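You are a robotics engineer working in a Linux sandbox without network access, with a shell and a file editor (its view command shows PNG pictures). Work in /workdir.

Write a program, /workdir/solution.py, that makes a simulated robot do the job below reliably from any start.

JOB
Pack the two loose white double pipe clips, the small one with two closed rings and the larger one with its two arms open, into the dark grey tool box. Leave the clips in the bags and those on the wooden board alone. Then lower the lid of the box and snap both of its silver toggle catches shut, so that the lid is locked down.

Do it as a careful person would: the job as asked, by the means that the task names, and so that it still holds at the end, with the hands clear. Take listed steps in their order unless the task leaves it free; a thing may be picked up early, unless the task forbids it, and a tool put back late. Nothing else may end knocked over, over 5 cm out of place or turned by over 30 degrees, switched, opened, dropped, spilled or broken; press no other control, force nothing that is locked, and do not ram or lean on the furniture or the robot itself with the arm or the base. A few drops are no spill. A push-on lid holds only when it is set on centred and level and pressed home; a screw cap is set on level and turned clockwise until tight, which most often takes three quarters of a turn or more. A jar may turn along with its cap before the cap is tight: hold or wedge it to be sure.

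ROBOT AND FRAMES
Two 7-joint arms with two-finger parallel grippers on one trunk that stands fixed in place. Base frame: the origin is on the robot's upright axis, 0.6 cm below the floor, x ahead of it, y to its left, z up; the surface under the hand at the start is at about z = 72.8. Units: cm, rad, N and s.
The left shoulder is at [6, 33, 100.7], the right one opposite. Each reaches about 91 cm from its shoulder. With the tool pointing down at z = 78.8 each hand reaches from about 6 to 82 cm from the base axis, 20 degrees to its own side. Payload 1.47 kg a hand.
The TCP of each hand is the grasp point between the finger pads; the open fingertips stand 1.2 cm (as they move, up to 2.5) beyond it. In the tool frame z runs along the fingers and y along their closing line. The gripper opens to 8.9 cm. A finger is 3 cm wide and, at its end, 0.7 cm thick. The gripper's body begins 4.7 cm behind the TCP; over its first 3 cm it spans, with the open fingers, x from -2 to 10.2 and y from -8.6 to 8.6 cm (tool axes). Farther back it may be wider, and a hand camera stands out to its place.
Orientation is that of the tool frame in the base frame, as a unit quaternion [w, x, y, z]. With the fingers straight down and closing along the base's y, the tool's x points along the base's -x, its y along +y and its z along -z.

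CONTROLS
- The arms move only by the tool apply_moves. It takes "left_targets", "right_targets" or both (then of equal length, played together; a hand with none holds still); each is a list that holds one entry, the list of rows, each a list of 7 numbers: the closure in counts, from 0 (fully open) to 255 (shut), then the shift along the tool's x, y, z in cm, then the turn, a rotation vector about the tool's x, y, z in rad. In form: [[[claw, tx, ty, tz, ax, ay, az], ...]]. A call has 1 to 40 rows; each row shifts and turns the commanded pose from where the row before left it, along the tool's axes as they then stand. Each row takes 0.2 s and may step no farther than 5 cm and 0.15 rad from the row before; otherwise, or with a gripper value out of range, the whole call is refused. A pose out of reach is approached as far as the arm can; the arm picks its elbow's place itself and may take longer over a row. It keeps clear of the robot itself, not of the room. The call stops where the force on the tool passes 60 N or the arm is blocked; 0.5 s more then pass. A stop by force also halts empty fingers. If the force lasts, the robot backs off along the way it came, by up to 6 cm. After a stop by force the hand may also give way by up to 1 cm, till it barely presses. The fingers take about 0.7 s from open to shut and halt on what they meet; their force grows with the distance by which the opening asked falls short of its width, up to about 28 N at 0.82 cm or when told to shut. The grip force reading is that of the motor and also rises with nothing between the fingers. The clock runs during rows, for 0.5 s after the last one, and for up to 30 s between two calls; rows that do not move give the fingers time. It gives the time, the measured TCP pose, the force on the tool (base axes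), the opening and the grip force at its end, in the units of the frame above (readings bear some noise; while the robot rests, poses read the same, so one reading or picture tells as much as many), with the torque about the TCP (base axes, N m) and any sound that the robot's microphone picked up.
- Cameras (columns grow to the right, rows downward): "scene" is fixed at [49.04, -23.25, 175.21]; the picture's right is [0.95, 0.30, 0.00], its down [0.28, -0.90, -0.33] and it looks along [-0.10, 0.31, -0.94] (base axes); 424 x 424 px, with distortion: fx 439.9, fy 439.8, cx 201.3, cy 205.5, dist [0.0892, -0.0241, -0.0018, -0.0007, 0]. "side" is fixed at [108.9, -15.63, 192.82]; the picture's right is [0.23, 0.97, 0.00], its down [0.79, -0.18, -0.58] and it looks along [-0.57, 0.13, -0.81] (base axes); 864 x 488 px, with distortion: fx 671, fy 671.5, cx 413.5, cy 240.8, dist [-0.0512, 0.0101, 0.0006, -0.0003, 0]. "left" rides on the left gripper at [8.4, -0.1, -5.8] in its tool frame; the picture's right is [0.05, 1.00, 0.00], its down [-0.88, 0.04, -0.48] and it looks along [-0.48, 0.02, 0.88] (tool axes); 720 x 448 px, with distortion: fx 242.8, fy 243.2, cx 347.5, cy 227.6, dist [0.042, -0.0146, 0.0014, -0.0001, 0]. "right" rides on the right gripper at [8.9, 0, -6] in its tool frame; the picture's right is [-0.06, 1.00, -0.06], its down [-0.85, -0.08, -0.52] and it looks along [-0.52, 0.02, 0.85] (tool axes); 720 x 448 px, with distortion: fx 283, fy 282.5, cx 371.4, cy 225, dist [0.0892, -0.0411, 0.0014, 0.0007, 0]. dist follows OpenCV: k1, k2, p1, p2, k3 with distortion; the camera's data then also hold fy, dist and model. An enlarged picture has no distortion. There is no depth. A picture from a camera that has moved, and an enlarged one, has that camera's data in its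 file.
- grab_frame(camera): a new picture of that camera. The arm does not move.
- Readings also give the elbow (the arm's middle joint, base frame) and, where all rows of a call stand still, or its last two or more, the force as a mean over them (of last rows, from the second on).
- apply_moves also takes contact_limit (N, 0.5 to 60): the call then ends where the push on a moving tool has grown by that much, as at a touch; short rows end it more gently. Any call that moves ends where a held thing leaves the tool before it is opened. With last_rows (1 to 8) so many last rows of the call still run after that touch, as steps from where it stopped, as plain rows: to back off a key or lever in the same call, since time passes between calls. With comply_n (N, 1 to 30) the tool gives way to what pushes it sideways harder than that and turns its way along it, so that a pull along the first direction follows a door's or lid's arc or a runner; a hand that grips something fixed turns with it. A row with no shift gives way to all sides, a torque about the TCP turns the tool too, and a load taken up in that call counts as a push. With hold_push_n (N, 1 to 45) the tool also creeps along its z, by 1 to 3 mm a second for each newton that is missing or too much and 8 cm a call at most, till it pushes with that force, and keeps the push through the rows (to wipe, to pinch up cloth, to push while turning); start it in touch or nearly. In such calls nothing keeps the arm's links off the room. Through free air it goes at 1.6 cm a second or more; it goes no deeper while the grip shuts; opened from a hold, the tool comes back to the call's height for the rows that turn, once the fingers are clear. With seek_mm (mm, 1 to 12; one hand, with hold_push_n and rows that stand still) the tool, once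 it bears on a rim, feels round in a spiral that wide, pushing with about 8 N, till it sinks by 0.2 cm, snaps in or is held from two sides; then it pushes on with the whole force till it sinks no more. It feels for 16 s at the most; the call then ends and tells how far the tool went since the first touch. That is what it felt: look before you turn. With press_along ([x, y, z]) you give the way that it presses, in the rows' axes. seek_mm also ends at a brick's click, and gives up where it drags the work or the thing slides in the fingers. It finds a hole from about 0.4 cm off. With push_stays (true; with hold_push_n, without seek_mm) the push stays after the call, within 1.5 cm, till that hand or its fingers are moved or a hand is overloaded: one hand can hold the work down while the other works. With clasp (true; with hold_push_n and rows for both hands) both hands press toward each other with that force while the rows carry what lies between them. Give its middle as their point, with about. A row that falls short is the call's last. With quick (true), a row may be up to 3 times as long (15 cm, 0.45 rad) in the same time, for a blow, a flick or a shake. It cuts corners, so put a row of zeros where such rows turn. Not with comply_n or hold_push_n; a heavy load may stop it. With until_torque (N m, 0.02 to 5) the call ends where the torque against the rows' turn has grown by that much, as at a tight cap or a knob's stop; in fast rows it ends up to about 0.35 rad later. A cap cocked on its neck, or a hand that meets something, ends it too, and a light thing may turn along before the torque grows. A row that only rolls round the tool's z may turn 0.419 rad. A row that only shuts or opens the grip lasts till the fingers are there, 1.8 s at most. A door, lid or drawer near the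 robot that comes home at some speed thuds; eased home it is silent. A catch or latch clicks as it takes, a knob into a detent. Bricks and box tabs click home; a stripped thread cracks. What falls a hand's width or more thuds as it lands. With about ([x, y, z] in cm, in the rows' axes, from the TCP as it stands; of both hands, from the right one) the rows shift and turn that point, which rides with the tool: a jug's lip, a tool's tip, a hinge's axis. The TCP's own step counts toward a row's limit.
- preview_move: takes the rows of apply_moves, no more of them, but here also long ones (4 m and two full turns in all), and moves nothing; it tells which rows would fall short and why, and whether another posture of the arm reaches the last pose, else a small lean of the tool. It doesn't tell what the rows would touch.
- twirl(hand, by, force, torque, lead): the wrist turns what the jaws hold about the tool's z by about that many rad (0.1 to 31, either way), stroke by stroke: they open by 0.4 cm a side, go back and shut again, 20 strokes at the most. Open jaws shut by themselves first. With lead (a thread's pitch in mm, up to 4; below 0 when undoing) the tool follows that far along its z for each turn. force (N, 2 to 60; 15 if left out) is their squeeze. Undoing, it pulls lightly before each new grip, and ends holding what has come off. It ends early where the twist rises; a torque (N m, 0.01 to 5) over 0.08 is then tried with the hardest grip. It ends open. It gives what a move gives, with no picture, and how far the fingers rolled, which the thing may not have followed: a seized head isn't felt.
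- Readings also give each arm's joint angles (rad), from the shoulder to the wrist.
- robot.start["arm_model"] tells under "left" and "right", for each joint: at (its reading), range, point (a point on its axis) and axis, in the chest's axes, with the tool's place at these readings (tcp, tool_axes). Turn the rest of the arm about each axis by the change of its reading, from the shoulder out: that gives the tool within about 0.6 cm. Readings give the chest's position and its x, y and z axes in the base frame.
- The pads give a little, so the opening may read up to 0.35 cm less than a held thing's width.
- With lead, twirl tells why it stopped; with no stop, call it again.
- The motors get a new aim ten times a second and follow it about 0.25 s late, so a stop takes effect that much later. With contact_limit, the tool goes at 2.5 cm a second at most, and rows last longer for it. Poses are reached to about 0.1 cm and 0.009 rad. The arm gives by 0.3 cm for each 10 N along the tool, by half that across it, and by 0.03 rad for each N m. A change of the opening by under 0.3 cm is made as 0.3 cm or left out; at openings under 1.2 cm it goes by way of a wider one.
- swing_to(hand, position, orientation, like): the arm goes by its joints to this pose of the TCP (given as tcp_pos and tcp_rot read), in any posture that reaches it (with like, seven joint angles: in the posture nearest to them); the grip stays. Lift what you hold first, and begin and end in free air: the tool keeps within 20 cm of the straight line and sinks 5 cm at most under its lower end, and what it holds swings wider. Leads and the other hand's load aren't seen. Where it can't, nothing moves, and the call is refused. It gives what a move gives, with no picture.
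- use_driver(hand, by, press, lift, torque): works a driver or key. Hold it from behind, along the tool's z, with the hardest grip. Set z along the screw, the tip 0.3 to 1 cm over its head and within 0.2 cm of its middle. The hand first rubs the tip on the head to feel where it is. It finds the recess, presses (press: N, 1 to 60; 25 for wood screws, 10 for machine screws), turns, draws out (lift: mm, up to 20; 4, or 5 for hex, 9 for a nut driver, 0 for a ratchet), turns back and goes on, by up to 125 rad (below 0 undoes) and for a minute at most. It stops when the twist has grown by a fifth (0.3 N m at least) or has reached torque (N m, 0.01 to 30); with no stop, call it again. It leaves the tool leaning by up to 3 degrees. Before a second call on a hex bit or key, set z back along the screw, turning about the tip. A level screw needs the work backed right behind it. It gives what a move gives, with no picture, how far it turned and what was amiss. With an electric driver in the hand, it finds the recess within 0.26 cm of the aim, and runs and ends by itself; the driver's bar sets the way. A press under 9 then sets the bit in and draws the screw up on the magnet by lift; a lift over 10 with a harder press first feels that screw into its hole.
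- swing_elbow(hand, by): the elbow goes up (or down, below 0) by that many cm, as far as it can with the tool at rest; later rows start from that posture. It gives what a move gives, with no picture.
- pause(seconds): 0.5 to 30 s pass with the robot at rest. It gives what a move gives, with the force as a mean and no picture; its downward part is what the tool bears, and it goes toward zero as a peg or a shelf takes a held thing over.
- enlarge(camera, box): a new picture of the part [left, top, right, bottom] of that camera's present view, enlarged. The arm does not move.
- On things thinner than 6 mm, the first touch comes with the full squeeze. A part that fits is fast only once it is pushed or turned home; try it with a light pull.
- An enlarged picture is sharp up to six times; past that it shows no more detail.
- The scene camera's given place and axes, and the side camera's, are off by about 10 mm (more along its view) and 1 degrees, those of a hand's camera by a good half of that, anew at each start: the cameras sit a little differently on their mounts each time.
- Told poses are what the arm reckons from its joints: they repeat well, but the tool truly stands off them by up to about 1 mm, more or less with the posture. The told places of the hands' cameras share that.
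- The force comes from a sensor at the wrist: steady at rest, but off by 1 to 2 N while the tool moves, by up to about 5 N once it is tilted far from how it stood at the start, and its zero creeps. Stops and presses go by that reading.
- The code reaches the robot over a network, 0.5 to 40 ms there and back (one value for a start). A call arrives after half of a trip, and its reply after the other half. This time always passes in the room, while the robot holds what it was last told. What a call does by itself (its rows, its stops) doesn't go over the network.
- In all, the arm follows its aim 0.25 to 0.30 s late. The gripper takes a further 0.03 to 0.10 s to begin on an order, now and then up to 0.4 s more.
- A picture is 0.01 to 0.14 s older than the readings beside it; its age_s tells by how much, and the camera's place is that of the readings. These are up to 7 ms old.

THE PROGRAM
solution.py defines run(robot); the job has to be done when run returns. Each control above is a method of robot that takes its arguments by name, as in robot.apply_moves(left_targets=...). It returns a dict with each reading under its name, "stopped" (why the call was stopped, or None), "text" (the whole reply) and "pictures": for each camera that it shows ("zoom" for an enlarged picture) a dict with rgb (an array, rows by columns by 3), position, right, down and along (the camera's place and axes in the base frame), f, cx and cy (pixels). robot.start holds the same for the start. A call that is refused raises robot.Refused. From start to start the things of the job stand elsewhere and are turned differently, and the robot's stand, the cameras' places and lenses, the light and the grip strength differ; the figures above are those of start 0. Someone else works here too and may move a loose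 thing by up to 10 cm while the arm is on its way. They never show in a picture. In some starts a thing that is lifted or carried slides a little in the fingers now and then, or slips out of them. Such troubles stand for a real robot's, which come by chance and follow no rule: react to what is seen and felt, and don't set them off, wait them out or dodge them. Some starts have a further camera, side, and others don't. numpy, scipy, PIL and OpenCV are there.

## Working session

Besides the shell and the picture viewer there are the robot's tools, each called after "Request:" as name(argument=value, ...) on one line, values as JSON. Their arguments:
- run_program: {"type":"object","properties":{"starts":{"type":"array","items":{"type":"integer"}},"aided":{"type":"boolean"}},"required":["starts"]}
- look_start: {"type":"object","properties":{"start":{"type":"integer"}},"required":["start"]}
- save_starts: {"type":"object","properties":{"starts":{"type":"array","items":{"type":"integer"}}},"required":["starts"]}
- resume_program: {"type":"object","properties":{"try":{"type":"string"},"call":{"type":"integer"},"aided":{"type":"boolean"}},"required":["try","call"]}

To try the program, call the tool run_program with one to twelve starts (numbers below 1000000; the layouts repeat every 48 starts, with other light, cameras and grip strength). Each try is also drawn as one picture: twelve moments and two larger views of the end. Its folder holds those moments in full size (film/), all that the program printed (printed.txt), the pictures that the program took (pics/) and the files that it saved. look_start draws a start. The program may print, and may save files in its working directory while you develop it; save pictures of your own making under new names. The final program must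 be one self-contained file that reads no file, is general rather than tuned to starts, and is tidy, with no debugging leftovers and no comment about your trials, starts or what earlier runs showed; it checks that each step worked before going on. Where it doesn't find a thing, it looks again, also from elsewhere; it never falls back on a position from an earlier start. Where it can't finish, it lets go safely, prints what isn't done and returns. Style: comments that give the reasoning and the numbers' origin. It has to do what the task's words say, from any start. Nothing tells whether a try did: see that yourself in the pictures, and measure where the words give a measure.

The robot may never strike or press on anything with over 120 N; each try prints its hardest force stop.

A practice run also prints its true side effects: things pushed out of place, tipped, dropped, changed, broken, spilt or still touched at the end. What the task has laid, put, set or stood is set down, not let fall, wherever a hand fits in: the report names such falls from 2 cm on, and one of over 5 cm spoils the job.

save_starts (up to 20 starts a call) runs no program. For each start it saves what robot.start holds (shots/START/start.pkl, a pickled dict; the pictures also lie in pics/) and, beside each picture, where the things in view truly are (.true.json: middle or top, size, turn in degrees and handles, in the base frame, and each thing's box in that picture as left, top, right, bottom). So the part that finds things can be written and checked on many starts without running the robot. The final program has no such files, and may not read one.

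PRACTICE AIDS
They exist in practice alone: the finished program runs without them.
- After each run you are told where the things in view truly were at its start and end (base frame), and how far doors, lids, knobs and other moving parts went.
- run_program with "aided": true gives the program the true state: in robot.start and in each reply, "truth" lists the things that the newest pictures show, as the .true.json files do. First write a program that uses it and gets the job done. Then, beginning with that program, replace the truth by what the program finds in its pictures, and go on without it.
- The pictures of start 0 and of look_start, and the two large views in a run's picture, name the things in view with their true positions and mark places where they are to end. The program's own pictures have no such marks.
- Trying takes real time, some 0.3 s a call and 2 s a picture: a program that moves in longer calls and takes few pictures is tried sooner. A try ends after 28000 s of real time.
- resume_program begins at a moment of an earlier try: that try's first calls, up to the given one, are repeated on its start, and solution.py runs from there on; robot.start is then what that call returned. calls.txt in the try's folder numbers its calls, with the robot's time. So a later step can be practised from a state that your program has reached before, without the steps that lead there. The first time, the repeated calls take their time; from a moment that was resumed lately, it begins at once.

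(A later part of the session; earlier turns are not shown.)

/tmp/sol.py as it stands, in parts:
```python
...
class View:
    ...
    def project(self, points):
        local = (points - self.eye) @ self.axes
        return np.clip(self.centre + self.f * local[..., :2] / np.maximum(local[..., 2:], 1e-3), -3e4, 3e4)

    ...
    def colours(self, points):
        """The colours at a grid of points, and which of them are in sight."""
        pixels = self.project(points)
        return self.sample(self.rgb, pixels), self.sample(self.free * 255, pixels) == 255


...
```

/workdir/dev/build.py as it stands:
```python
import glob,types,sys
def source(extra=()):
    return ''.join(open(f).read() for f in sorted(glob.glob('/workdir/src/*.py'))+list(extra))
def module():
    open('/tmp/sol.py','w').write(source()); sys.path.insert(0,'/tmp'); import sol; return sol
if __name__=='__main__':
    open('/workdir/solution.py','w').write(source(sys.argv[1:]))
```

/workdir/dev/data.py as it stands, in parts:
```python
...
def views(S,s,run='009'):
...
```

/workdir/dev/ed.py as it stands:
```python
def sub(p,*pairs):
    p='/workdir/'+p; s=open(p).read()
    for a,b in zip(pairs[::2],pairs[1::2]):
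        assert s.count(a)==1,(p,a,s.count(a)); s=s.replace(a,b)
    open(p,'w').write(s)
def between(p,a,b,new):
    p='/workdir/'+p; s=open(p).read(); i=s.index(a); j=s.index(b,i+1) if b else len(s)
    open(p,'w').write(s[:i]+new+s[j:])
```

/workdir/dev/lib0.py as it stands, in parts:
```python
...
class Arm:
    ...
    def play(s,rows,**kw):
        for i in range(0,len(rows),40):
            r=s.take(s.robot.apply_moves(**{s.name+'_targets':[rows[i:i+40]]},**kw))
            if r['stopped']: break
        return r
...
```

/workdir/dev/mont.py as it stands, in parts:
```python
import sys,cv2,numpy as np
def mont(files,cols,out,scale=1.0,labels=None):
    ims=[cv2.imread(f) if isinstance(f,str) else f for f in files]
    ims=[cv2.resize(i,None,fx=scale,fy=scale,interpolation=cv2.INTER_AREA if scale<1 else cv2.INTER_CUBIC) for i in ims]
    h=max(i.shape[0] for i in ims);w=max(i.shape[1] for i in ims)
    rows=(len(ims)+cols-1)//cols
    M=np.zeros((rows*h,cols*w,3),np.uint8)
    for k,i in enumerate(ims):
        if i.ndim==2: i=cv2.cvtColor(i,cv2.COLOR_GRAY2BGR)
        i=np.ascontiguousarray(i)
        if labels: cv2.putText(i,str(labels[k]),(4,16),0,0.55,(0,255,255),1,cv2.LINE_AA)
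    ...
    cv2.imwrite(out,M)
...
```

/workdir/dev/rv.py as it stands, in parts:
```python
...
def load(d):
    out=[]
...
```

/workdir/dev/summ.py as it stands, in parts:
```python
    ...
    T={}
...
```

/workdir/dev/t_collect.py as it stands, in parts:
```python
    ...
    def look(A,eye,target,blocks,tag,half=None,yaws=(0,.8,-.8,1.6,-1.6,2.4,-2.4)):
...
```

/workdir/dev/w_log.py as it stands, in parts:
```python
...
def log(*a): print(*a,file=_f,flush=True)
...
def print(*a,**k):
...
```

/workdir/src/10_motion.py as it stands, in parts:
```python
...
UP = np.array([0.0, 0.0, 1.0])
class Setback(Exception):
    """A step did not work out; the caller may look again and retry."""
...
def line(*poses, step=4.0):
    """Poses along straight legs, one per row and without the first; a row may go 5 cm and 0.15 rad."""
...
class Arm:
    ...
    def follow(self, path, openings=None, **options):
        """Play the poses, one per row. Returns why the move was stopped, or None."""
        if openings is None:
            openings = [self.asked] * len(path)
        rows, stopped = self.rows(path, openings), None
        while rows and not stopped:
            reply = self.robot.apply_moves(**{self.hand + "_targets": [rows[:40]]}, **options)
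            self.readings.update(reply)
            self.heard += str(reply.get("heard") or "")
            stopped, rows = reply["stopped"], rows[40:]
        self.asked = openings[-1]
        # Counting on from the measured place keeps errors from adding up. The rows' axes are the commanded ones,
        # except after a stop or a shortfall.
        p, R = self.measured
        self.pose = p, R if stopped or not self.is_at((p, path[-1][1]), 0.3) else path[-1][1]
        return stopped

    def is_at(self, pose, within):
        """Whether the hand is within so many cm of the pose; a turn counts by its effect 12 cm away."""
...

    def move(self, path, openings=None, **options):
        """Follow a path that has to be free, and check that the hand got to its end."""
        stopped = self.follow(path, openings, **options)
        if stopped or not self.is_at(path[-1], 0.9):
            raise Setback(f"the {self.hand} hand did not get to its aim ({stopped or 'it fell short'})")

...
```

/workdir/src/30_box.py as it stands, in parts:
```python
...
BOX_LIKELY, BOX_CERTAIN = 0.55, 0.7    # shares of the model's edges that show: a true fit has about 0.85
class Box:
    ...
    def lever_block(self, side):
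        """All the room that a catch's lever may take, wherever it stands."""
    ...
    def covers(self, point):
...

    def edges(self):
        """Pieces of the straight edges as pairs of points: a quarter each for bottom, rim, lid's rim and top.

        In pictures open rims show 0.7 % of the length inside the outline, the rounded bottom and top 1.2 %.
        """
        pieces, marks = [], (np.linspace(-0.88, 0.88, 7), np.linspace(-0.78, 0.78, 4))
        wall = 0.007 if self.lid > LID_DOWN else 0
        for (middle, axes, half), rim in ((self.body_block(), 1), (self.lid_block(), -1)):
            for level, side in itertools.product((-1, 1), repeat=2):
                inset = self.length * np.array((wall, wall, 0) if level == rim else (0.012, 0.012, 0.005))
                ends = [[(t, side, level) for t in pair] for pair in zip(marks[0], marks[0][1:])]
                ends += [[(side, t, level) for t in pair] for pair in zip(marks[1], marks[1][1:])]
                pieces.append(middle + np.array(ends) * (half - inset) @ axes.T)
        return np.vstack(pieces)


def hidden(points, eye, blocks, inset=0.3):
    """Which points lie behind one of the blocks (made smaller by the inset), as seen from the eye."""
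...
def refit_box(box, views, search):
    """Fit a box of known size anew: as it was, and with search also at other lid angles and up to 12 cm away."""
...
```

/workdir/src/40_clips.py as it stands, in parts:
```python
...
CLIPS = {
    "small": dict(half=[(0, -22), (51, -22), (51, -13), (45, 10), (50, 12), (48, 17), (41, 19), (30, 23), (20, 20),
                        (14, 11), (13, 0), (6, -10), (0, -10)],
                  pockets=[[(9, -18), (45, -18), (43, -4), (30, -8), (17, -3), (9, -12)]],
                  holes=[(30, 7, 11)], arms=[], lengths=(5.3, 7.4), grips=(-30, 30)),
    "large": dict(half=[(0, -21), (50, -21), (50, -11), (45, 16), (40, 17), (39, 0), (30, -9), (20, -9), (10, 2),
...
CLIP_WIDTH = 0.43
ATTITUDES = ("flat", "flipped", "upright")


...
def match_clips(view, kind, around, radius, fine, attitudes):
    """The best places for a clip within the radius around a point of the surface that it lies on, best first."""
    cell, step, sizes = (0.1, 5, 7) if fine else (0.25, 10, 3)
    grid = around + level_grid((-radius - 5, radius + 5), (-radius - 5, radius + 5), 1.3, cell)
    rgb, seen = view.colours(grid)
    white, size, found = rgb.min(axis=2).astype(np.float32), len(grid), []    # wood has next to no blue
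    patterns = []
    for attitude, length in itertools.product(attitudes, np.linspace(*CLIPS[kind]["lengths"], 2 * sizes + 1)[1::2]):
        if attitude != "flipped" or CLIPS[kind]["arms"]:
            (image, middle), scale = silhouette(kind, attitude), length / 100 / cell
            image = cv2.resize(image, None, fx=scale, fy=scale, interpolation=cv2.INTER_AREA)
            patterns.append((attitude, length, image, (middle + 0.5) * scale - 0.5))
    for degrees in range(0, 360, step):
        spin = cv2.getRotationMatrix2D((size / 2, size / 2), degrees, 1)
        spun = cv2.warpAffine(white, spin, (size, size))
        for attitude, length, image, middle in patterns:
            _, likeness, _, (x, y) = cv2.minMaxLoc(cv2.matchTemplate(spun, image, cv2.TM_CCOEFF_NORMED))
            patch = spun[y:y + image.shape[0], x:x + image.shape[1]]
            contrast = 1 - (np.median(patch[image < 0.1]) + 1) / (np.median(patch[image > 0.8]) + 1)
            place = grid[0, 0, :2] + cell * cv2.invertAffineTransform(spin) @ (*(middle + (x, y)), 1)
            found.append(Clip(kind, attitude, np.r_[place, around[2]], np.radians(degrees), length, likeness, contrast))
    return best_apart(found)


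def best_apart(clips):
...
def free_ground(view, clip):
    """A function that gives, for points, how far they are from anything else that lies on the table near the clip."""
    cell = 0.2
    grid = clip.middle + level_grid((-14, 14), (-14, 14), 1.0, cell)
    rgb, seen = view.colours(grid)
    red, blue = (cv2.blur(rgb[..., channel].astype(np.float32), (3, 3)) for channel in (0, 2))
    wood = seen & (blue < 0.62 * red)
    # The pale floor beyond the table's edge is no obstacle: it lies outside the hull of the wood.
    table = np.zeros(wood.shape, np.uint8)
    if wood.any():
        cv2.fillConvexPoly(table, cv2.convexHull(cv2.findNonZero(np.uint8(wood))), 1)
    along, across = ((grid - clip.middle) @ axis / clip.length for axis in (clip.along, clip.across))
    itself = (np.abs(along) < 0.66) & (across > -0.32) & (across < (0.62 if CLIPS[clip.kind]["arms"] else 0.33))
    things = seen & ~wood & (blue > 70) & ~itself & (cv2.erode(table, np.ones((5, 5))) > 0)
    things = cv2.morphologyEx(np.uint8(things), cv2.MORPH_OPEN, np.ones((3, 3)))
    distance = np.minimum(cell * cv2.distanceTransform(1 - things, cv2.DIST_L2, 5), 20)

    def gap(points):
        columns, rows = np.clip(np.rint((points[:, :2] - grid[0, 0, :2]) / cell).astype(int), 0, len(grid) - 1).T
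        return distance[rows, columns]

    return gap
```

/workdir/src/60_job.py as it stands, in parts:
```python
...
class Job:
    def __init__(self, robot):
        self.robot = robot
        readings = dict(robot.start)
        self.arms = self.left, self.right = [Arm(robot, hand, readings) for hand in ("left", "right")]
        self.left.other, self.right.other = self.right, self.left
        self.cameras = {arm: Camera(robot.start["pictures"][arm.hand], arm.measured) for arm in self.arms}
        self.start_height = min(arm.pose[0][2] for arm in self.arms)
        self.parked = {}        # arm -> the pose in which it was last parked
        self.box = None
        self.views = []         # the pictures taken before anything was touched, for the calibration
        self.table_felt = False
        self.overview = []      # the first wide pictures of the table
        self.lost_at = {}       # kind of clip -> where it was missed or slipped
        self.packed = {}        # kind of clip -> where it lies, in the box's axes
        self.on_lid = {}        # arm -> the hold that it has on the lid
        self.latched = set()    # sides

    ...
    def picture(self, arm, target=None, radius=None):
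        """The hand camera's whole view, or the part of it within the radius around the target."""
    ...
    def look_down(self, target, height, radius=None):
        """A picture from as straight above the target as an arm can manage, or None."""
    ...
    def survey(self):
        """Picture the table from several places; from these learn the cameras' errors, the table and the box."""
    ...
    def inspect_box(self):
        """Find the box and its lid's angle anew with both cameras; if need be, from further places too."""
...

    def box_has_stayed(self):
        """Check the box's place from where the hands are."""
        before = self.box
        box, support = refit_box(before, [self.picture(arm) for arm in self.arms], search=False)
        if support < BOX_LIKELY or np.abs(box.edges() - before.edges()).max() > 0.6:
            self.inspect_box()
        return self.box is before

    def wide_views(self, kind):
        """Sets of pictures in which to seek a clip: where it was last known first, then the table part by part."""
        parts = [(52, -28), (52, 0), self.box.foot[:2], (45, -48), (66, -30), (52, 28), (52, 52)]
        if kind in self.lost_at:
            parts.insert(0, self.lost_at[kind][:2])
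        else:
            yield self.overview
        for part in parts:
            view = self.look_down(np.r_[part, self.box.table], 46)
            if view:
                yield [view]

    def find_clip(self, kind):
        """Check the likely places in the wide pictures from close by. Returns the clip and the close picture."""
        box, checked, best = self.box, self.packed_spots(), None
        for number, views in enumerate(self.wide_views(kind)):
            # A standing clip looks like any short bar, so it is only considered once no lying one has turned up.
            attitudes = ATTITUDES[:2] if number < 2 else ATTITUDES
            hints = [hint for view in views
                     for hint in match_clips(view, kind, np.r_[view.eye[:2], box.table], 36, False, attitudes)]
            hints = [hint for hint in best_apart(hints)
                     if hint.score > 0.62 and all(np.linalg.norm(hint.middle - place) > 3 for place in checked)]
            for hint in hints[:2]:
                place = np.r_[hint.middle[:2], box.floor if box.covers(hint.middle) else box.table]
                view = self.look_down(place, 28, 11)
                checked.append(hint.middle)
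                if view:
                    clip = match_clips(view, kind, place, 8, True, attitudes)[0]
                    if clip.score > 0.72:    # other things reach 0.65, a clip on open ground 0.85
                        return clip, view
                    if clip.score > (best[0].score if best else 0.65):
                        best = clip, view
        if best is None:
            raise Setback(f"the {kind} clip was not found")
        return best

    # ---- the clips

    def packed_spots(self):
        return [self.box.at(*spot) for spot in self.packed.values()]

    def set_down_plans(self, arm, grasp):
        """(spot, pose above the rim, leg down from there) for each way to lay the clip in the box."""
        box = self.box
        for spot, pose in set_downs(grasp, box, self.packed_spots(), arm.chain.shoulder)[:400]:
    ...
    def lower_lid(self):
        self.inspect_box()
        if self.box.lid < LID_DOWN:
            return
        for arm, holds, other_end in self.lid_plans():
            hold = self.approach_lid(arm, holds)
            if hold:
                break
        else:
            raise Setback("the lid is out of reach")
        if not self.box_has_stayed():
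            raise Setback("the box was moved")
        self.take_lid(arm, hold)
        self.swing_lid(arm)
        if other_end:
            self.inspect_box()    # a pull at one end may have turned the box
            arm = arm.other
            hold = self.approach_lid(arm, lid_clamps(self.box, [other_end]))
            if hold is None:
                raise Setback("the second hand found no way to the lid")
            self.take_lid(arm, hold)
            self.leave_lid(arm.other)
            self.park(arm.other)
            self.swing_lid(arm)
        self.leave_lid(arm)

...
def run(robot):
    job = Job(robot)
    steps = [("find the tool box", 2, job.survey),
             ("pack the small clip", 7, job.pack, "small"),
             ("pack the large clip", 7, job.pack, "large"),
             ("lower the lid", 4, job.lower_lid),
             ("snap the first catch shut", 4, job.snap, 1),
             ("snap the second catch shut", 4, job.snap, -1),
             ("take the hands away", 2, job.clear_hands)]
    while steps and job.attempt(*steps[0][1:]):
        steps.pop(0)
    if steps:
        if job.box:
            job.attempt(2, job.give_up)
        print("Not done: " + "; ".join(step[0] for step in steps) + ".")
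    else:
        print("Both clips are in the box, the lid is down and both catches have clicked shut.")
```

View /tmp/a.png

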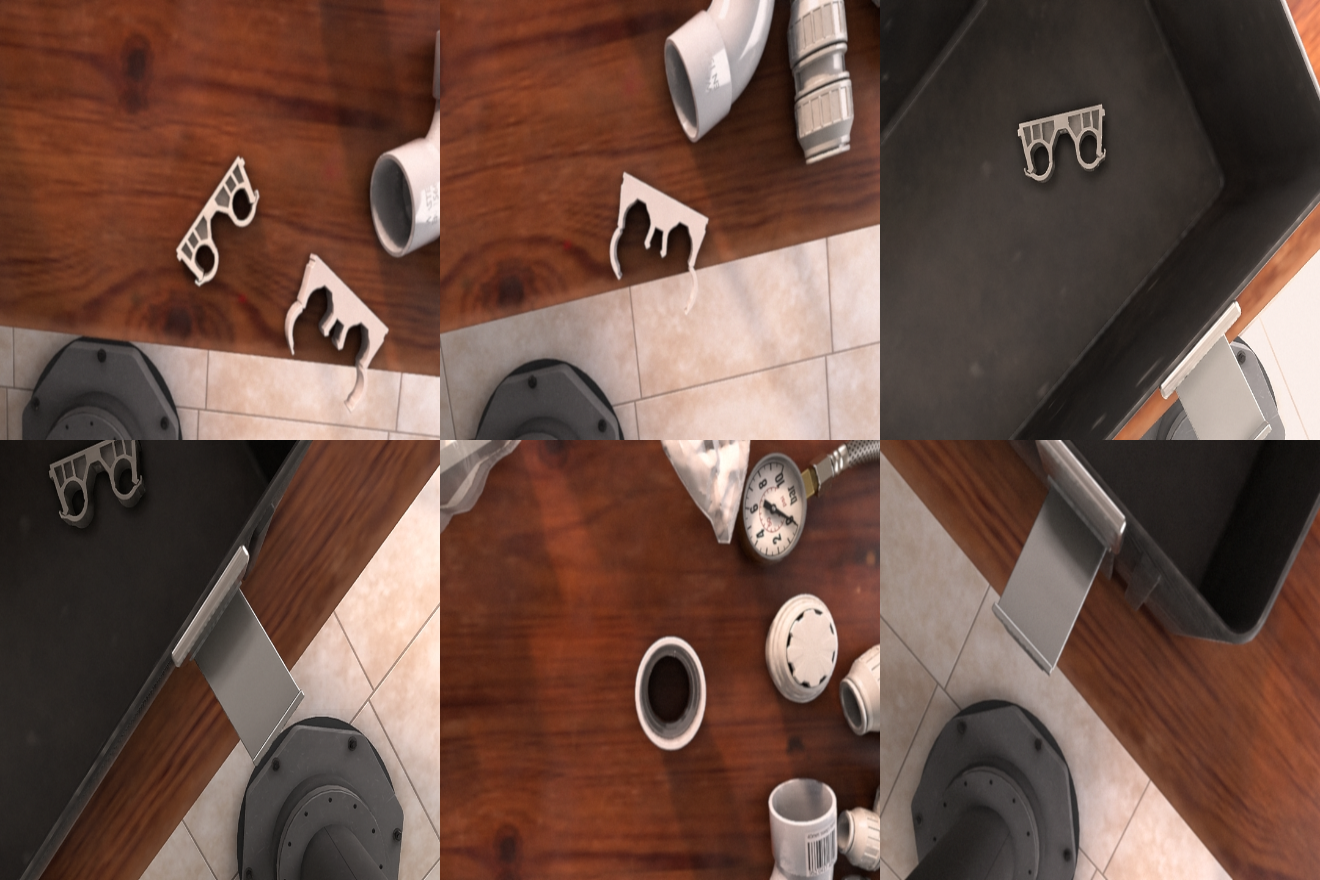

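```bash
cd /workdir && ls dev; ls runs/*/views.pkl | wc -l; ls runs/*/*.pkl | grep -v views.pkl | head -30; cat dev/ov.py | head -30; python3 - <<'E'
import json,glob
t=json.load(open(sorted(glob.glob('/workdir/shots/2/pics/*side*.true.json'))[0]))
t=t if isinstance(t,list) else t.get('things',t)
for x in t: print(str(x)[:150])
E
grep -l "like 0.39" runs/*/log.txt
```

```text
build.py
cal.pkl
data.py
e_cal.py
e_clip.py
e_closed.py
e_fit.py
e_hull.py
e_off.py
e_plan.py
e_rim.py
e_shape.py
e_view.py
ed.py
fake.py
kin.py
lg.sh
lib0.py
mont.py
ov.py
rv.py
summ.py
t_collect.py
w_log.py
why.py
35
runs/009_start0/data.pkl
runs/009_start1/data.pkl
runs/009_start21/data.pkl
runs/009_start25/data.pkl
runs/009_start27/data.pkl
runs/009_start3/data.pkl
runs/009_start34/data.pkl
runs/009_start35/data.pkl
runs/009_start4/data.pkl
runs/009_start6/data.pkl
runs/009_start7/data.pkl
runs/009_start82/data.pkl
import json,cv2,numpy as np,sys
sys.path.insert(0,'/workdir/dev')
from mont import mont
from summ import truth
UP=np.array([0,0,1.])
def truebox(s):
    T=truth(s%48 if not __import__('os').path.exists(f'/workdir/shots/{s}') else s)
    l=T['tool box lid'];lc=np.array(T['left tool box catch']['pivot']);rc=np.array(T['right tool box catch']['pivot'])
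    a=lc-rc; D=np.linalg.norm(a); a/=D; b=np.cross(a,UP)
    b2=(np.array(l['pivot'])-(lc+rc)/2)*[1,1,0]; W=np.linalg.norm(b2); b=b+b2/W; b/=np.linalg.norm(b)
    B=T['tool box']; c=np.array(B.get('top',B.get('centre'))); z0=T['small double pipe clip']['foot_top_z'][0]
    L=B['size'][0]*(1.068 if 'top' in B else 1)
    return np.array([c[0],c[1],z0,np.arctan2(b[1],b[0]),L,l['pivot'][2]-z0])
def rect(f,o,e1,e2,r1,r2,S=22):
    c=json.load(open(f+'.json')); im=cv2.imread(f+'.png')
    X,Z=np.meshgrid(np.arange(r1[0],r1[1],1/S),np.arange(r2[1],r2[0],-1/S)); P=o+X[...,None]*e1+Z[...,None]*e2-c['position']
    u=c['cx']+c['f']*(P@c['right'])/(P@c['along']); v=c['cy']+c['f']*(P@c['down'])/(P@c['along'])
    o=cv2.remap(im,u.astype('f4'),v.astype('f4'),cv2.INTER_CUBIC); o=(255*(o/255)**.7).astype('u1'); g=o.copy()
    for x in range(r1[0],r1[1]):
        cv2.line(g,((x-r1[0])*S,0),((x-r1[0])*S,9999),(0,255,255) if x==0 else (255,128,0),1)
    for z in range(r2[0],r2[1]):
        cv2.line(g,(0,(r2[1]-z)*S),(9999,(r2[1]-z)*S),(0,255,255) if z==0 else (255,128,0),1)
    o=cv2.addWeighted(o,.7,g,.3,0)
    for x in range(r1[0],r1[1],2): cv2.putText(o,str(x),((x-r1[0])*S,12),0,.4,(0,0,255),1)
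    for z in range(r2[0],r2[1],2): cv2.putText(o,str(z),(0,(r2[1]-z)*S),0,.4,(0,0,255),1)
    return o
if __name__=='__main__':
    x,y,z,psi,L,H=truebox(0); print(L,H)
    b=np.array([np.cos(psi),np.sin(psi),0]);a=np.cross(UP,b);c=np.array([x,y,z]); pv=c+b*.265*L+UP*H
    th=np.radians(105); er=-b*np.cos(th)+UP*np.sin(th); en=b*np.sin(th)+UP*np.cos(th)
{'name': 'small double pipe clip', 'centre': [50.6, -27.2, 73.8], 'size': [6.3, 2.1, 1.4], 'yaw': 142.0, 'tilt': 0, 'foot_top_z': [73.0, 74.5], 'box':
{'name': 'tool box', 'top': [55.8, 15.4, 73.5], 'size': [37.3, 18.2], 'yaw': -82.0}
{'name': 'large double pipe clip', 'centre': [47.8, -37.4, 73.8], 'size': [6.6, 2.6, 1.5], 'yaw': 68.0, 'tilt': 0, 'foot_top_z': [73.0, 74.6], 'box': 
{'name': 'tool box lid', 'centre': [73.1, 17.7, 95.2], 'handles': [[72.3, 17.6, 105.9]], 'moves': 'turns', 'axis': [-0.13, 0.99, 0.0], 'pivot': [66.3,
{'name': 'left tool box catch', 'centre': [41.1, 24.7, 82.9], 'handles': [[38.6, 24.4, 82.5]], 'moves': 'turns', 'axis': [0.13, -0.99, 0.0], 'pivot': 
{'name': 'right tool box catch', 'centre': [44.0, 2.5, 82.9], 'handles': [[41.6, 2.2, 82.5]], 'moves': 'turns', 'axis': [0.13, -0.99, 0.0], 'pivot': [
runs/019_start19212/log.txt
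```

```bash
cd /workdir && cat dev/e_clip.py dev/data.py | cut -c1-220; cat dev/t_collect.py | cut -c1-200 | head -40; python3 - <<'E'
import sys; sys.path.insert(0,'dev')
from rv import *
V=load('019_start19212')
ims=[]
for v in V:
    if ('find_clip' in v.who and 'wide_views' not in v.who) or 'pick' in v.who:
        print(v.n,v.who[:3]); ims.append(cv2.resize(v.rgb[...,::-1],(400,250)))
mont(ims,3,'/tmp/a.png')
E
grep "match_clips" runs/019_start19212/log.txt
```

```text
import sys,time,cv2; sys.path.insert(0,'/workdir/dev')
from data import *; import build; S=build.module(); from mont import mont
np.set_printoptions(precision=2,suppress=True,linewidth=200)
def rep(F,t):
    c=np.array(t['centre']); d=[np.linalg.norm((f.middle-c)[:2]) for f in F]; g=[f for f,x in zip(F,d) if x<2]; b=[f for f,x in zip(F,d) if x>=2]
    return (f'{g[0].likeness:.2f}/{g[0].contrast:.2f}' if g else '  ----   ')+(f' x{b[0].score:.2f}' if b else '      ')
for s in STARTS:
    V,z,T=cviews(S,s,6,False)
    for k,v in zip(('small','large'),V[7:]):
        t=T[k+' double pipe clip']; o=[]; t0=time.time()
        for i in (1,4,6): o.append(rep(S.match_clips(V[i],k,np.r_[V[i].eye[:2],z],38,False),t))
        t1=time.time(); F=S.match_clips(v,k,np.r_[v.eye[:2],z],6,True); f=F[0]; d=f.middle-t['centre']
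        print(s,k,*o,'|',rep(F,t),np.array([d@f.along,d@f.across,(np.degrees(S.bearing(f.along))-t['yaw']+180)%360-180,f.length-t['size'][0]]),f.attitude,f'{(t1-t0)/3:.1f} {time.time()-t1:.1f}')
import pickle,glob,numpy as np
def load(s,run='009'):
    return pickle.load(open(f'/workdir/runs/{run}_start{s}/data.pkl','rb'))
STARTS=[0,1,3,4,6,7,21,25,27,34,35,82]
class R0:
    def __init__(s,start): s.start=start
def views(S,s,run='009'):
    D=load(s,run); st=D['start']; rd=dict(st)
    A={h:S.Arm(R0(st),h,rd) for h in ('left','right')}
    C={h:S.Camera(st['pictures'][h],A[h].measured) for h in A}
    V=[]
    for d in D['data']:
        if d['cam'] not in A: continue
        rd.update(d['rd']); a=A[d['cam']]; o=A['left' if d['cam']=='right' else 'right']
        v=S.View(d['pic'],C[d['cam']],np.vstack([*S.hand_balls(a.measured,a.opening),o.balls()])); v.tag=d['tag']; V.append(v)
    return V,C,{t['name']:t for t in st['truth']}
def cviews(S,s,n=9,touch=True):
    V,C,T=views(S,s); z,e=pickle.load(open('/workdir/dev/cal.pkl','rb'))[s,n,touch]
    for h in C: C[h].error=e[h]
    for v in V: v.place(v.camera.error)
    return V,z,T

_f=open('log.txt','w')
def log(*a): print(*a,file=_f,flush=True)
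def run(robot):
    np.set_printoptions(precision=2,suppress=True,linewidth=200)
    rd=dict(robot.start); L=Arm(robot,'left',rd); R=Arm(robot,'right',rd); L.other=R; R.other=L
    T={t['name']:t for t in robot.start['truth']}
    import pickle; data=[]
    def mount(A):
        c=robot.start['pictures'][A.hand]; p,Q=A.measured
        return Q.T@(c['position']-p), Q.T@np.column_stack([c['right'],c['down'],c['along']]), c
    M={A.hand:mount(A) for A in (L,R)}
    def shot(cam,tag,box=None):
        h,w=robot.start['pictures'][cam]['rgb'].shape[:2]
        z=robot.enlarge(camera=cam,box=box or [0,0,w,h])['pictures']['zoom']
        data.append(dict(tag=tag,cam=cam,pic=z,rd={k:v for k,v in rd.items() if k.startswith(('left','right'))}))
    def look(A,eye,target,blocks,tag,half=None,yaws=(0,.8,-.8,1.6,-1.6,2.4,-2.4)):
        o,C,c=M[A.hand]
        ax=unit(C[:,2]-.15*C[:,1]); F=frame(ax,np.array([1.,0,0]))
        for y in yaws:
            Q=frame(target-eye,heading(bearing(eye-A.chain.shoulder)+y))@F.T
            g=(eye-Q@o,Q)
            if A.chain.elbow_up(g) is None: continue
            path=A.route(g,blocks)
            if path:
                q=A.rehearse(A.joints,[Leg(path,8.9,[],0)])
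                st=A.follow(path); log(tag,y,len(path),st,A.measured[0]-g[0],A.joints,q and np.abs(q[0]-A.joints).max(),rd['time'])
                box=None
                if half:
                    d=C.T@ax; u,v=c['cx']+c['f']*d[0]/d[2],c['cy']+c['f']*d[1]/d[2]; k=c['f']*half/np.linalg.norm(eye-target)
                    box=[int(u-k),int(v-k),int(u+k),int(v+k)]
                shot(A.hand,tag,box); return
        log(tag,'no way')
    zs=min(L.pose[0][2],R.pose[0][2])
    blocks=[block(np.zeros(3),np.eye(3),(27,150),(-100,100),(0,zs-8))]
    shot('left','start'); shot('right','start')
    for A in (L,R):
        q=A.joints; A.raise_elbow(blocks); log('elbow',q,A.joints,rd['time'],rd['text'][-100:])
    look(L,np.array([45,38,zs+8.]),np.array([55,22,zs-45.]),blocks,'survey')
    look(R,np.array([48,-3,zs+8.]),np.array([55,5,zs-45.]),blocks,'survey')
20 ['look_down', 'find_clip', 'pack']
24 ['pick', 'pack', 'attempt']
44 ['look_down', 'find_clip', 'pack']
50 ['look_down', 'find_clip', 'pack']
65 ['look_down', 'find_clip', 'pack']
73 ['look_down', 'find_clip', 'pack']
82 ['look_down', 'find_clip', 'pack']
85 ['look_down', 'find_clip', 'pack']
89 ['pick', 'pack', 'attempt']
   > match_clips small flat [ 43.49 -30.86  80.65] yaw -105 len 7.0 like 0.88 con 0.84 (0.6s)
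   > match_clips small flat [ 43.53 -30.64  80.65] yaw -105 len 7.2 like 0.82 con 0.81 (0.2s)
   > match_clips small flat [55.09  0.54 81.55] yaw 120 len 7.0 like 0.85 con 0.64 (0.5s)
   > match_clips large flat [ 42.35 -19.26  81.13] yaw 145 len 7.4 like 0.67 con 0.79 (1.3s)
   > match_clips large flipped [62.44 17.94 81.55] yaw -95 len 5.9 like 0.39 con 0.98 (1.3s)
   > match_clips large upright [36.84 -8.12 81.13] yaw 140 len 6.8 like 0.67 con 0.75 (1.7s)
   > match_clips large upright [28.35 37.62 81.13] yaw 165 len 5.9 like 0.55 con 0.86 (1.8s)
   > match_clips large upright [ 66.02 -71.7   81.13] yaw 30 len 5.9 like 0.71 con 0.76 (2.0s)
   > match_clips large flat [ 42.36 -19.18  81.13] yaw 145 len 7.4 like 0.84 con 0.80 (1.7s)
   > match_clips large flat [ 42.5  -19.24  81.13] yaw 145 len 7.7 like 0.81 con 0.74 (0.4s)
   > match_clips large flat [55.86 11.64 81.55] yaw -35 len 7.4 like 0.90 con 0.66 (0.7s)
```

View /tmp/a.png

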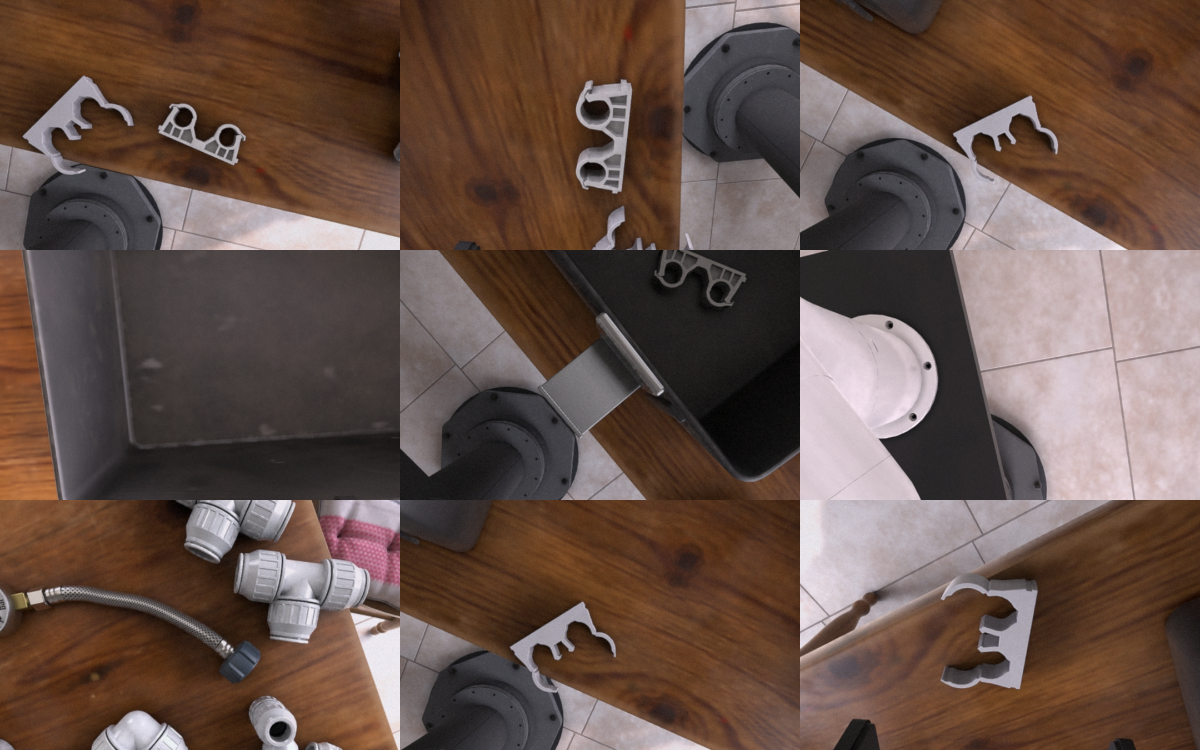

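```bash
cd /workdir && cat > dev/e_match.py <<'E'
import sys; sys.path.insert(0,'/workdir/dev')
from rv import *
import os,inspect
from multiprocessing import Pool
cv2.setNumThreads(1)
src=inspect.getsource(S.match_clips)
def variant(d):
    s=src.replace("    patterns = []\n",f"    slim = cv2.morphologyEx(white, cv2.MORPH_TOPHAT, cv2.getStructuringElement(cv2.MORPH_ELLIPSE, (int({d} / cell) | 1,) * 2))\n    patterns = []\n")
    s=s.replace("        spun = cv2.warpAffine(white, spin, (size, size))","        spun = cv2.warpAffine(white, spin, (size, size)); sp2=cv2.warpAffine(slim, spin, (size, size))").replace("matchTemplate(spun","matchTemplate(sp2")
    g=dict(vars(S)); exec(s,g); return g['match_clips']
F=[S.match_clips,variant(3.2)]
def one(d):
    V=load(d); out=[]
    z=[v.box.table for v in V if v.box][-1]
    for v in V:
        for k,K in (('small','S'),('large','L')):
            c=np.array(v.T[K][0]); 
            if v.who[0]=='survey' and v.hand=='right' and v.n>3: mode='wide'; a=(np.r_[v.eye[:2],z],36,False)
            elif v.who[0] in('look_down','pick','pack') and 'wide_views' not in v.who:
                p=v.project(c)/v.rgb.shape[1::-1]
                if not (abs(p-.5)<.25).all(): continue
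                mode=v.who[0]; a=(np.r_[c[:2],z+.4*(mode=='pack')],5,True)
            else: continue
            r=[]
            for f in F:
                m=f(v,k,*a,('flat','flipped')); near=lambda x:np.linalg.norm((x.middle-c)[:2])<2.5
                t=[x for x in m if near(x)]; b=[x for x in m if not near(x)]
                r+=[t[0].score if t else 0,b[0].score if b else 0]
            out.append((d,v.n,mode,k,*r))
    return out
if __name__=='__main__':
    runs=sorted(os.path.basename(os.path.dirname(p)) for p in glob.glob('/workdir/runs/01[3-9]*/views.pkl')); runs=[r for r in runs if not r.startswith('015')]
    R=sum(Pool(2).map(one,runs),[]); pickle.dump(R,open('/tmp/match.pkl','wb'))
    for mode in('wide','look_down','pick','pack'):
        for k in('small','large'):
            A=np.array([r[4:] for r in R if r[2:4]==(mode,k)])
            for i in range(len(F)): print(mode,k,len(A),'variant',i,'true',np.percentile(A[:,2*i],[0,5,20,50]),'false',np.percentile(A[:,2*i+1],[50,90,100]),'beaten',(A[:,2*i]<A[:,2*i+1]).sum())
E
time python3 dev/e_match.py
```

```text
wide small 58 variant 0 true [0.   0.   0.69 0.81] false [0.57 0.61 0.69] beaten 9
wide small 58 variant 1 true [0.   0.   0.7  0.83] false [0.57 0.62 0.65] beaten 9
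wide large 58 variant 0 true [0.   0.   0.69 0.83] false [0.6  0.63 0.66] beaten 8
wide large 58 variant 1 true [0.   0.   0.79 0.84] false [0.62 0.65 0.67] beaten 8
look_down small 30 variant 0 true [0.83 0.83 0.85 0.88] false [0.36 0.52 0.58] beaten 0
look_down small 30 variant 1 true [0.84 0.86 0.87 0.9 ] false [0.37 0.52 0.59] beaten 0
look_down large 34 variant 0 true [0.61 0.77 0.88 0.93] false [0.45 0.5  0.54] beaten 0
look_down large 34 variant 1 true [0.84 0.89 0.92 0.94] false [0.44 0.52 0.59] beaten 0
pick small 29 variant 0 true [0.74 0.75 0.83 0.86] false [0.37 0.49 0.62] beaten 0
pick small 29 variant 1 true [0.78 0.8  0.84 0.87] false [0.4  0.49 0.64] beaten 0
pick large 28 variant 0 true [0.7  0.73 0.81 0.86] false [0.44 0.47 0.56] beaten 0
pick large 28 variant 1 true [0.79 0.81 0.83 0.89] false [0.46 0.51 0.56] beaten 0
pack small 25 variant 0 true [0.53 0.79 0.83 0.86] false [0.27 0.36 0.55] beaten 0
pack small 25 variant 1 true [0.53 0.84 0.85 0.88] false [0.39 0.43 0.57] beaten 0
pack large 22 variant 0 true [0.77 0.83 0.88 0.9 ] false [0.38 0.42 0.47] beaten 0
pack large 22 variant 1 true [0.79 0.84 0.9  0.91] false [0.42 0.47 0.48] beaten 0
real	1m53.007s
user	3m24.645s
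sys	0m0.529s
```

```bash
cd /workdir && python3 - <<'E'
import sys; sys.path.insert(0,'dev')
from ed import sub,between
sub('src/40_clips.py',"""    patterns = []
""","""    # No part of a clip is 3.2 cm thick. What is, such as the pale floor beyond the table's edge, is taken out.
    slim = cv2.morphologyEx(white, cv2.MORPH_TOPHAT, cv2.getStructuringElement(cv2.MORPH_ELLIPSE, [int(3.2 / cell) | 1] * 2))
    patterns = []
""","""        spun = cv2.warpAffine(white, spin, (size, size))
""","""        spun_white, spun_slim = (cv2.warpAffine(image, spin, (size, size)) for image in (white, slim))
""","cv2.matchTemplate(spun,","cv2.matchTemplate(spun_slim,","patch = spun[","patch = spun_white[")
sub('src/10_motion.py',"self.is_at((p, path[-1][1]), 0.3)","self.is_at((p, path[-1][1]), 0.13)",
"# except after a stop or a shortfall.","# unless the hand is turned off them by more than its 0.01 rad of play.")
sub('src/30_box.py',"""    def edges(self):""","""    def agrees_with(self, other):
        return np.abs(self.edges() - other.edges()).max() < 1.0    # fits from poor viewpoints scatter by 0.7 cm

    def edges(self):""")
sub('src/60_job.py',"""        if path:
            arm.move(path)
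        return bool(path)
""","""        if path:
            arm.move(path, within=2.5)    # over a long way, a slight turn of the rows' axes adds up
            if not arm.is_at(pose, 0.5):
                arm.move(line(arm.pose, pose))
        return bool(path)
""","""        self.table_felt = False
""","""        self.table_felt = False
        self.false_alarm = False    # whether the last doubt about the box's place was unfounded
""","""            raise Setback("the box was moved")""","""            raise Setback("the box may have been moved")""",
"""("lower the lid", 4,""","""("lower the lid", 5,""")
sub('src/10_motion.py',"def move(self, path, openings=None, **options):","def move(self, path, within=0.9, **options):",
"""        stopped = self.follow(path, openings, **options)
        if stopped or not self.is_at(path[-1], 0.9):""","""        stopped = self.follow(path, **options)
        if stopped or not self.is_at(path[-1], within):""")
between('src/60_job.py',"    def box_has_stayed(self):","    def wide_views(self",'''    def box_has_stayed(self):
        """Check the box's place from where the hands are. If that leaves a doubt, they go off to inspect it."""
        before = self.box
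        box, support = refit_box(before, [self.picture(arm) for arm in self.arms], search=False)
        if self.false_alarm or support > BOX_LIKELY and box.agrees_with(before):
            self.false_alarm = False
            return True
        self.inspect_box()
        self.false_alarm = self.box.agrees_with(before)
        return False

''')
between('src/60_job.py',"    def find_clip(self, kind):","    # ---- the clips",'''    def is_plausible(self, clip, view):
        """Rule out the box's silver fittings and, as a standing clip looks like any short bar, bars that were there before."""
        if hidden(clip.middle + UP, view.eye, [self.box.lever_block(-1), self.box.lever_block(1)], -1.0):
            return False
        if clip.attitude != "upright":
            return True
        points = clip.middle + UP + np.linspace(-0.4, 0.4, 9)[None, :, None] * clip.length * clip.along
        before = np.concatenate([rgb[seen, 2] for rgb, seen in (view.colours(points) for view in self.overview)])
        return clip.kind in self.lost_at and len(before) > 0 and np.mean(before > PALE) < 0.25

    def find_clip(self, kind):
        """Check the likely places in the wide pictures from close by. Returns the clip and the close picture."""
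        box, checked = self.box, self.packed_spots()
        for views in self.wide_views(kind):
            hints = [hint for view in views for hint in match_clips(view, kind, np.r_[view.eye[:2], box.table], 36, False)
                     if hint.score > 0.62 and self.is_plausible(hint, view)]
            # A place that looks very likely gets a second close look.
            hints = [hint for hint in best_apart(hints)
                     if sum(np.linalg.norm(hint.middle - place) < 3 for place in checked) <= (hint.score > CLIP_CERTAIN)]
            for hint in hints[:2]:
                place = np.r_[hint.middle[:2], box.floor if box.covers(hint.middle) else box.table]
                view = self.look_down(place, 28, 11)
                checked.append(hint.middle)
                for clip in match_clips(view, kind, place, 8, True) if view else []:
                    if clip.score > CLIP_CERTAIN and self.is_plausible(clip, view):
                        return clip, view
        raise Setback(f"the {kind} clip was not found")

''')
E
grep -n "match_clips\|\.move(.*, \[" src/*.py; cat dev/ed.py
```

```text
src/40_clips.py:53:def match_clips(view, kind, around, radius, fine, attitudes):
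src/60_job.py:179:            hints = [hint for view in views for hint in match_clips(view, kind, np.r_[view.eye[:2], box.table], 36, False)
src/60_job.py:188:                for clip in match_clips(view, kind, place, 8, True) if view else []:
src/60_job.py:231:            again = match_clips(self.picture(arm, clip.middle, 8), kind, clip.middle, 2, True, [clip.attitude])[0]
src/60_job.py:289:            clip = match_clips(self.picture(arm, spot, 9), kind, spot, 4, True, ATTITUDES)[0]
def sub(p,*pairs):
    p='/workdir/'+p; s=open(p).read()
    for a,b in zip(pairs[::2],pairs[1::2]):
        assert s.count(a)==1,(p,a,s.count(a)); s=s.replace(a,b)
    open(p,'w').write(s)
def between(p,a,b,new):
    p='/workdir/'+p; s=open(p).read(); i=s.index(a); j=s.index(b,i+1) if b else len(s)
    open(p,'w').write(s[:i]+new+s[j:])
```

```bash
cd /workdir && python3 - <<'E'
import sys; sys.path.insert(0,'dev')
from ed import sub,between
between('src/60_job.py',"    def find_clip(self, kind):","    # ---- the clips",'''    def find_clip(self, kind):
        """Check the likely places in the wide pictures from close by. Returns the clip and the close picture."""
        def sightings(view, around, radius, fine, least):
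            return [clip for clip in match_clips(view, kind, around, radius, fine, attitudes)
                    if clip.score > least and self.is_plausible(clip, view)]

        box, checked = self.box, self.packed_spots()
        for views in self.wide_views(kind):
            for attitudes in (LYING, ATTITUDES) if kind in self.lost_at else (LYING,):
                hints = best_apart(hint for view in views
                                   for hint in sightings(view, np.r_[view.eye[:2], box.table], 36, False, CLIP_LIKELY))
                # Each place gets one close look, a very likely one two.
                hints = [hint for hint in hints if sum(np.linalg.norm(hint.middle - place) < 3 for place in checked)
                         <= (hint.score > CLIP_CERTAIN)]
                for hint in hints[:2]:
                    place = np.r_[hint.middle[:2], box.floor if box.covers(hint.middle) else box.table]
                    view = self.look_down(place, 28, 11)
                    clips = sightings(view, place, 8, True, CLIP_CERTAIN) if view else []
                    if clips:
                        return clips[0], view
                    checked.append(hint.middle)
        raise Setback(f"the {kind} clip was not found")

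''')
sub('src/60_job.py',"return clip.kind in self.lost_at and len(before) > 0 and","return len(before) > 0 and")
sub('src/40_clips.py','''ATTITUDES = ("flat", "flipped", "upright")
''','''LYING = ("flat", "flipped")
ATTITUDES = (*LYING, "upright")    # a clip that has fallen may stand on its foot
CLIP_LIKELY, CLIP_CERTAIN = 0.62, 0.74    # scores: seen from close by, a clip has over 0.8, other things under 0.7
PALE = 70    # the blue value that parts white things from the wood and from the box
''',"(blue > 70)","(blue > PALE)")
E
cat > dev/p_false.py <<'E'

def _run(robot):
    job=Job(robot); job.survey(); box=job.box
    done=[np.array(robot.T[k][0]) for k in 'SL']
    views=list(job.overview)+[v for v in (job.look_down(np.r_[p,box.table],46) for p in ((66,-35),(55,45))) if v]
    H=[h for k in CLIPS for v in views for h in match_clips(v,k,np.r_[v.eye[:2],box.table],40,False,LYING)]
    for h in H: h.score=h.likeness
    n=0
    for h in best_apart(H):
        if n<7 and all(np.linalg.norm(h.middle-d)>7 for d in done) and h.middle[0]>30:
            done.append(h.middle); n+=1
            v=job.look_down(h.middle,28,11); log('HINT',h.kind,h.middle,f'{h.likeness:.2f} {h.contrast:.2f}')
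            if v:
                for k in CLIPS: match_clips(v,k,h.middle,8,True,LYING)
E
python3 dev/build.py dev/w_log.py dev/p_false.py
```

```text
(no output)
```

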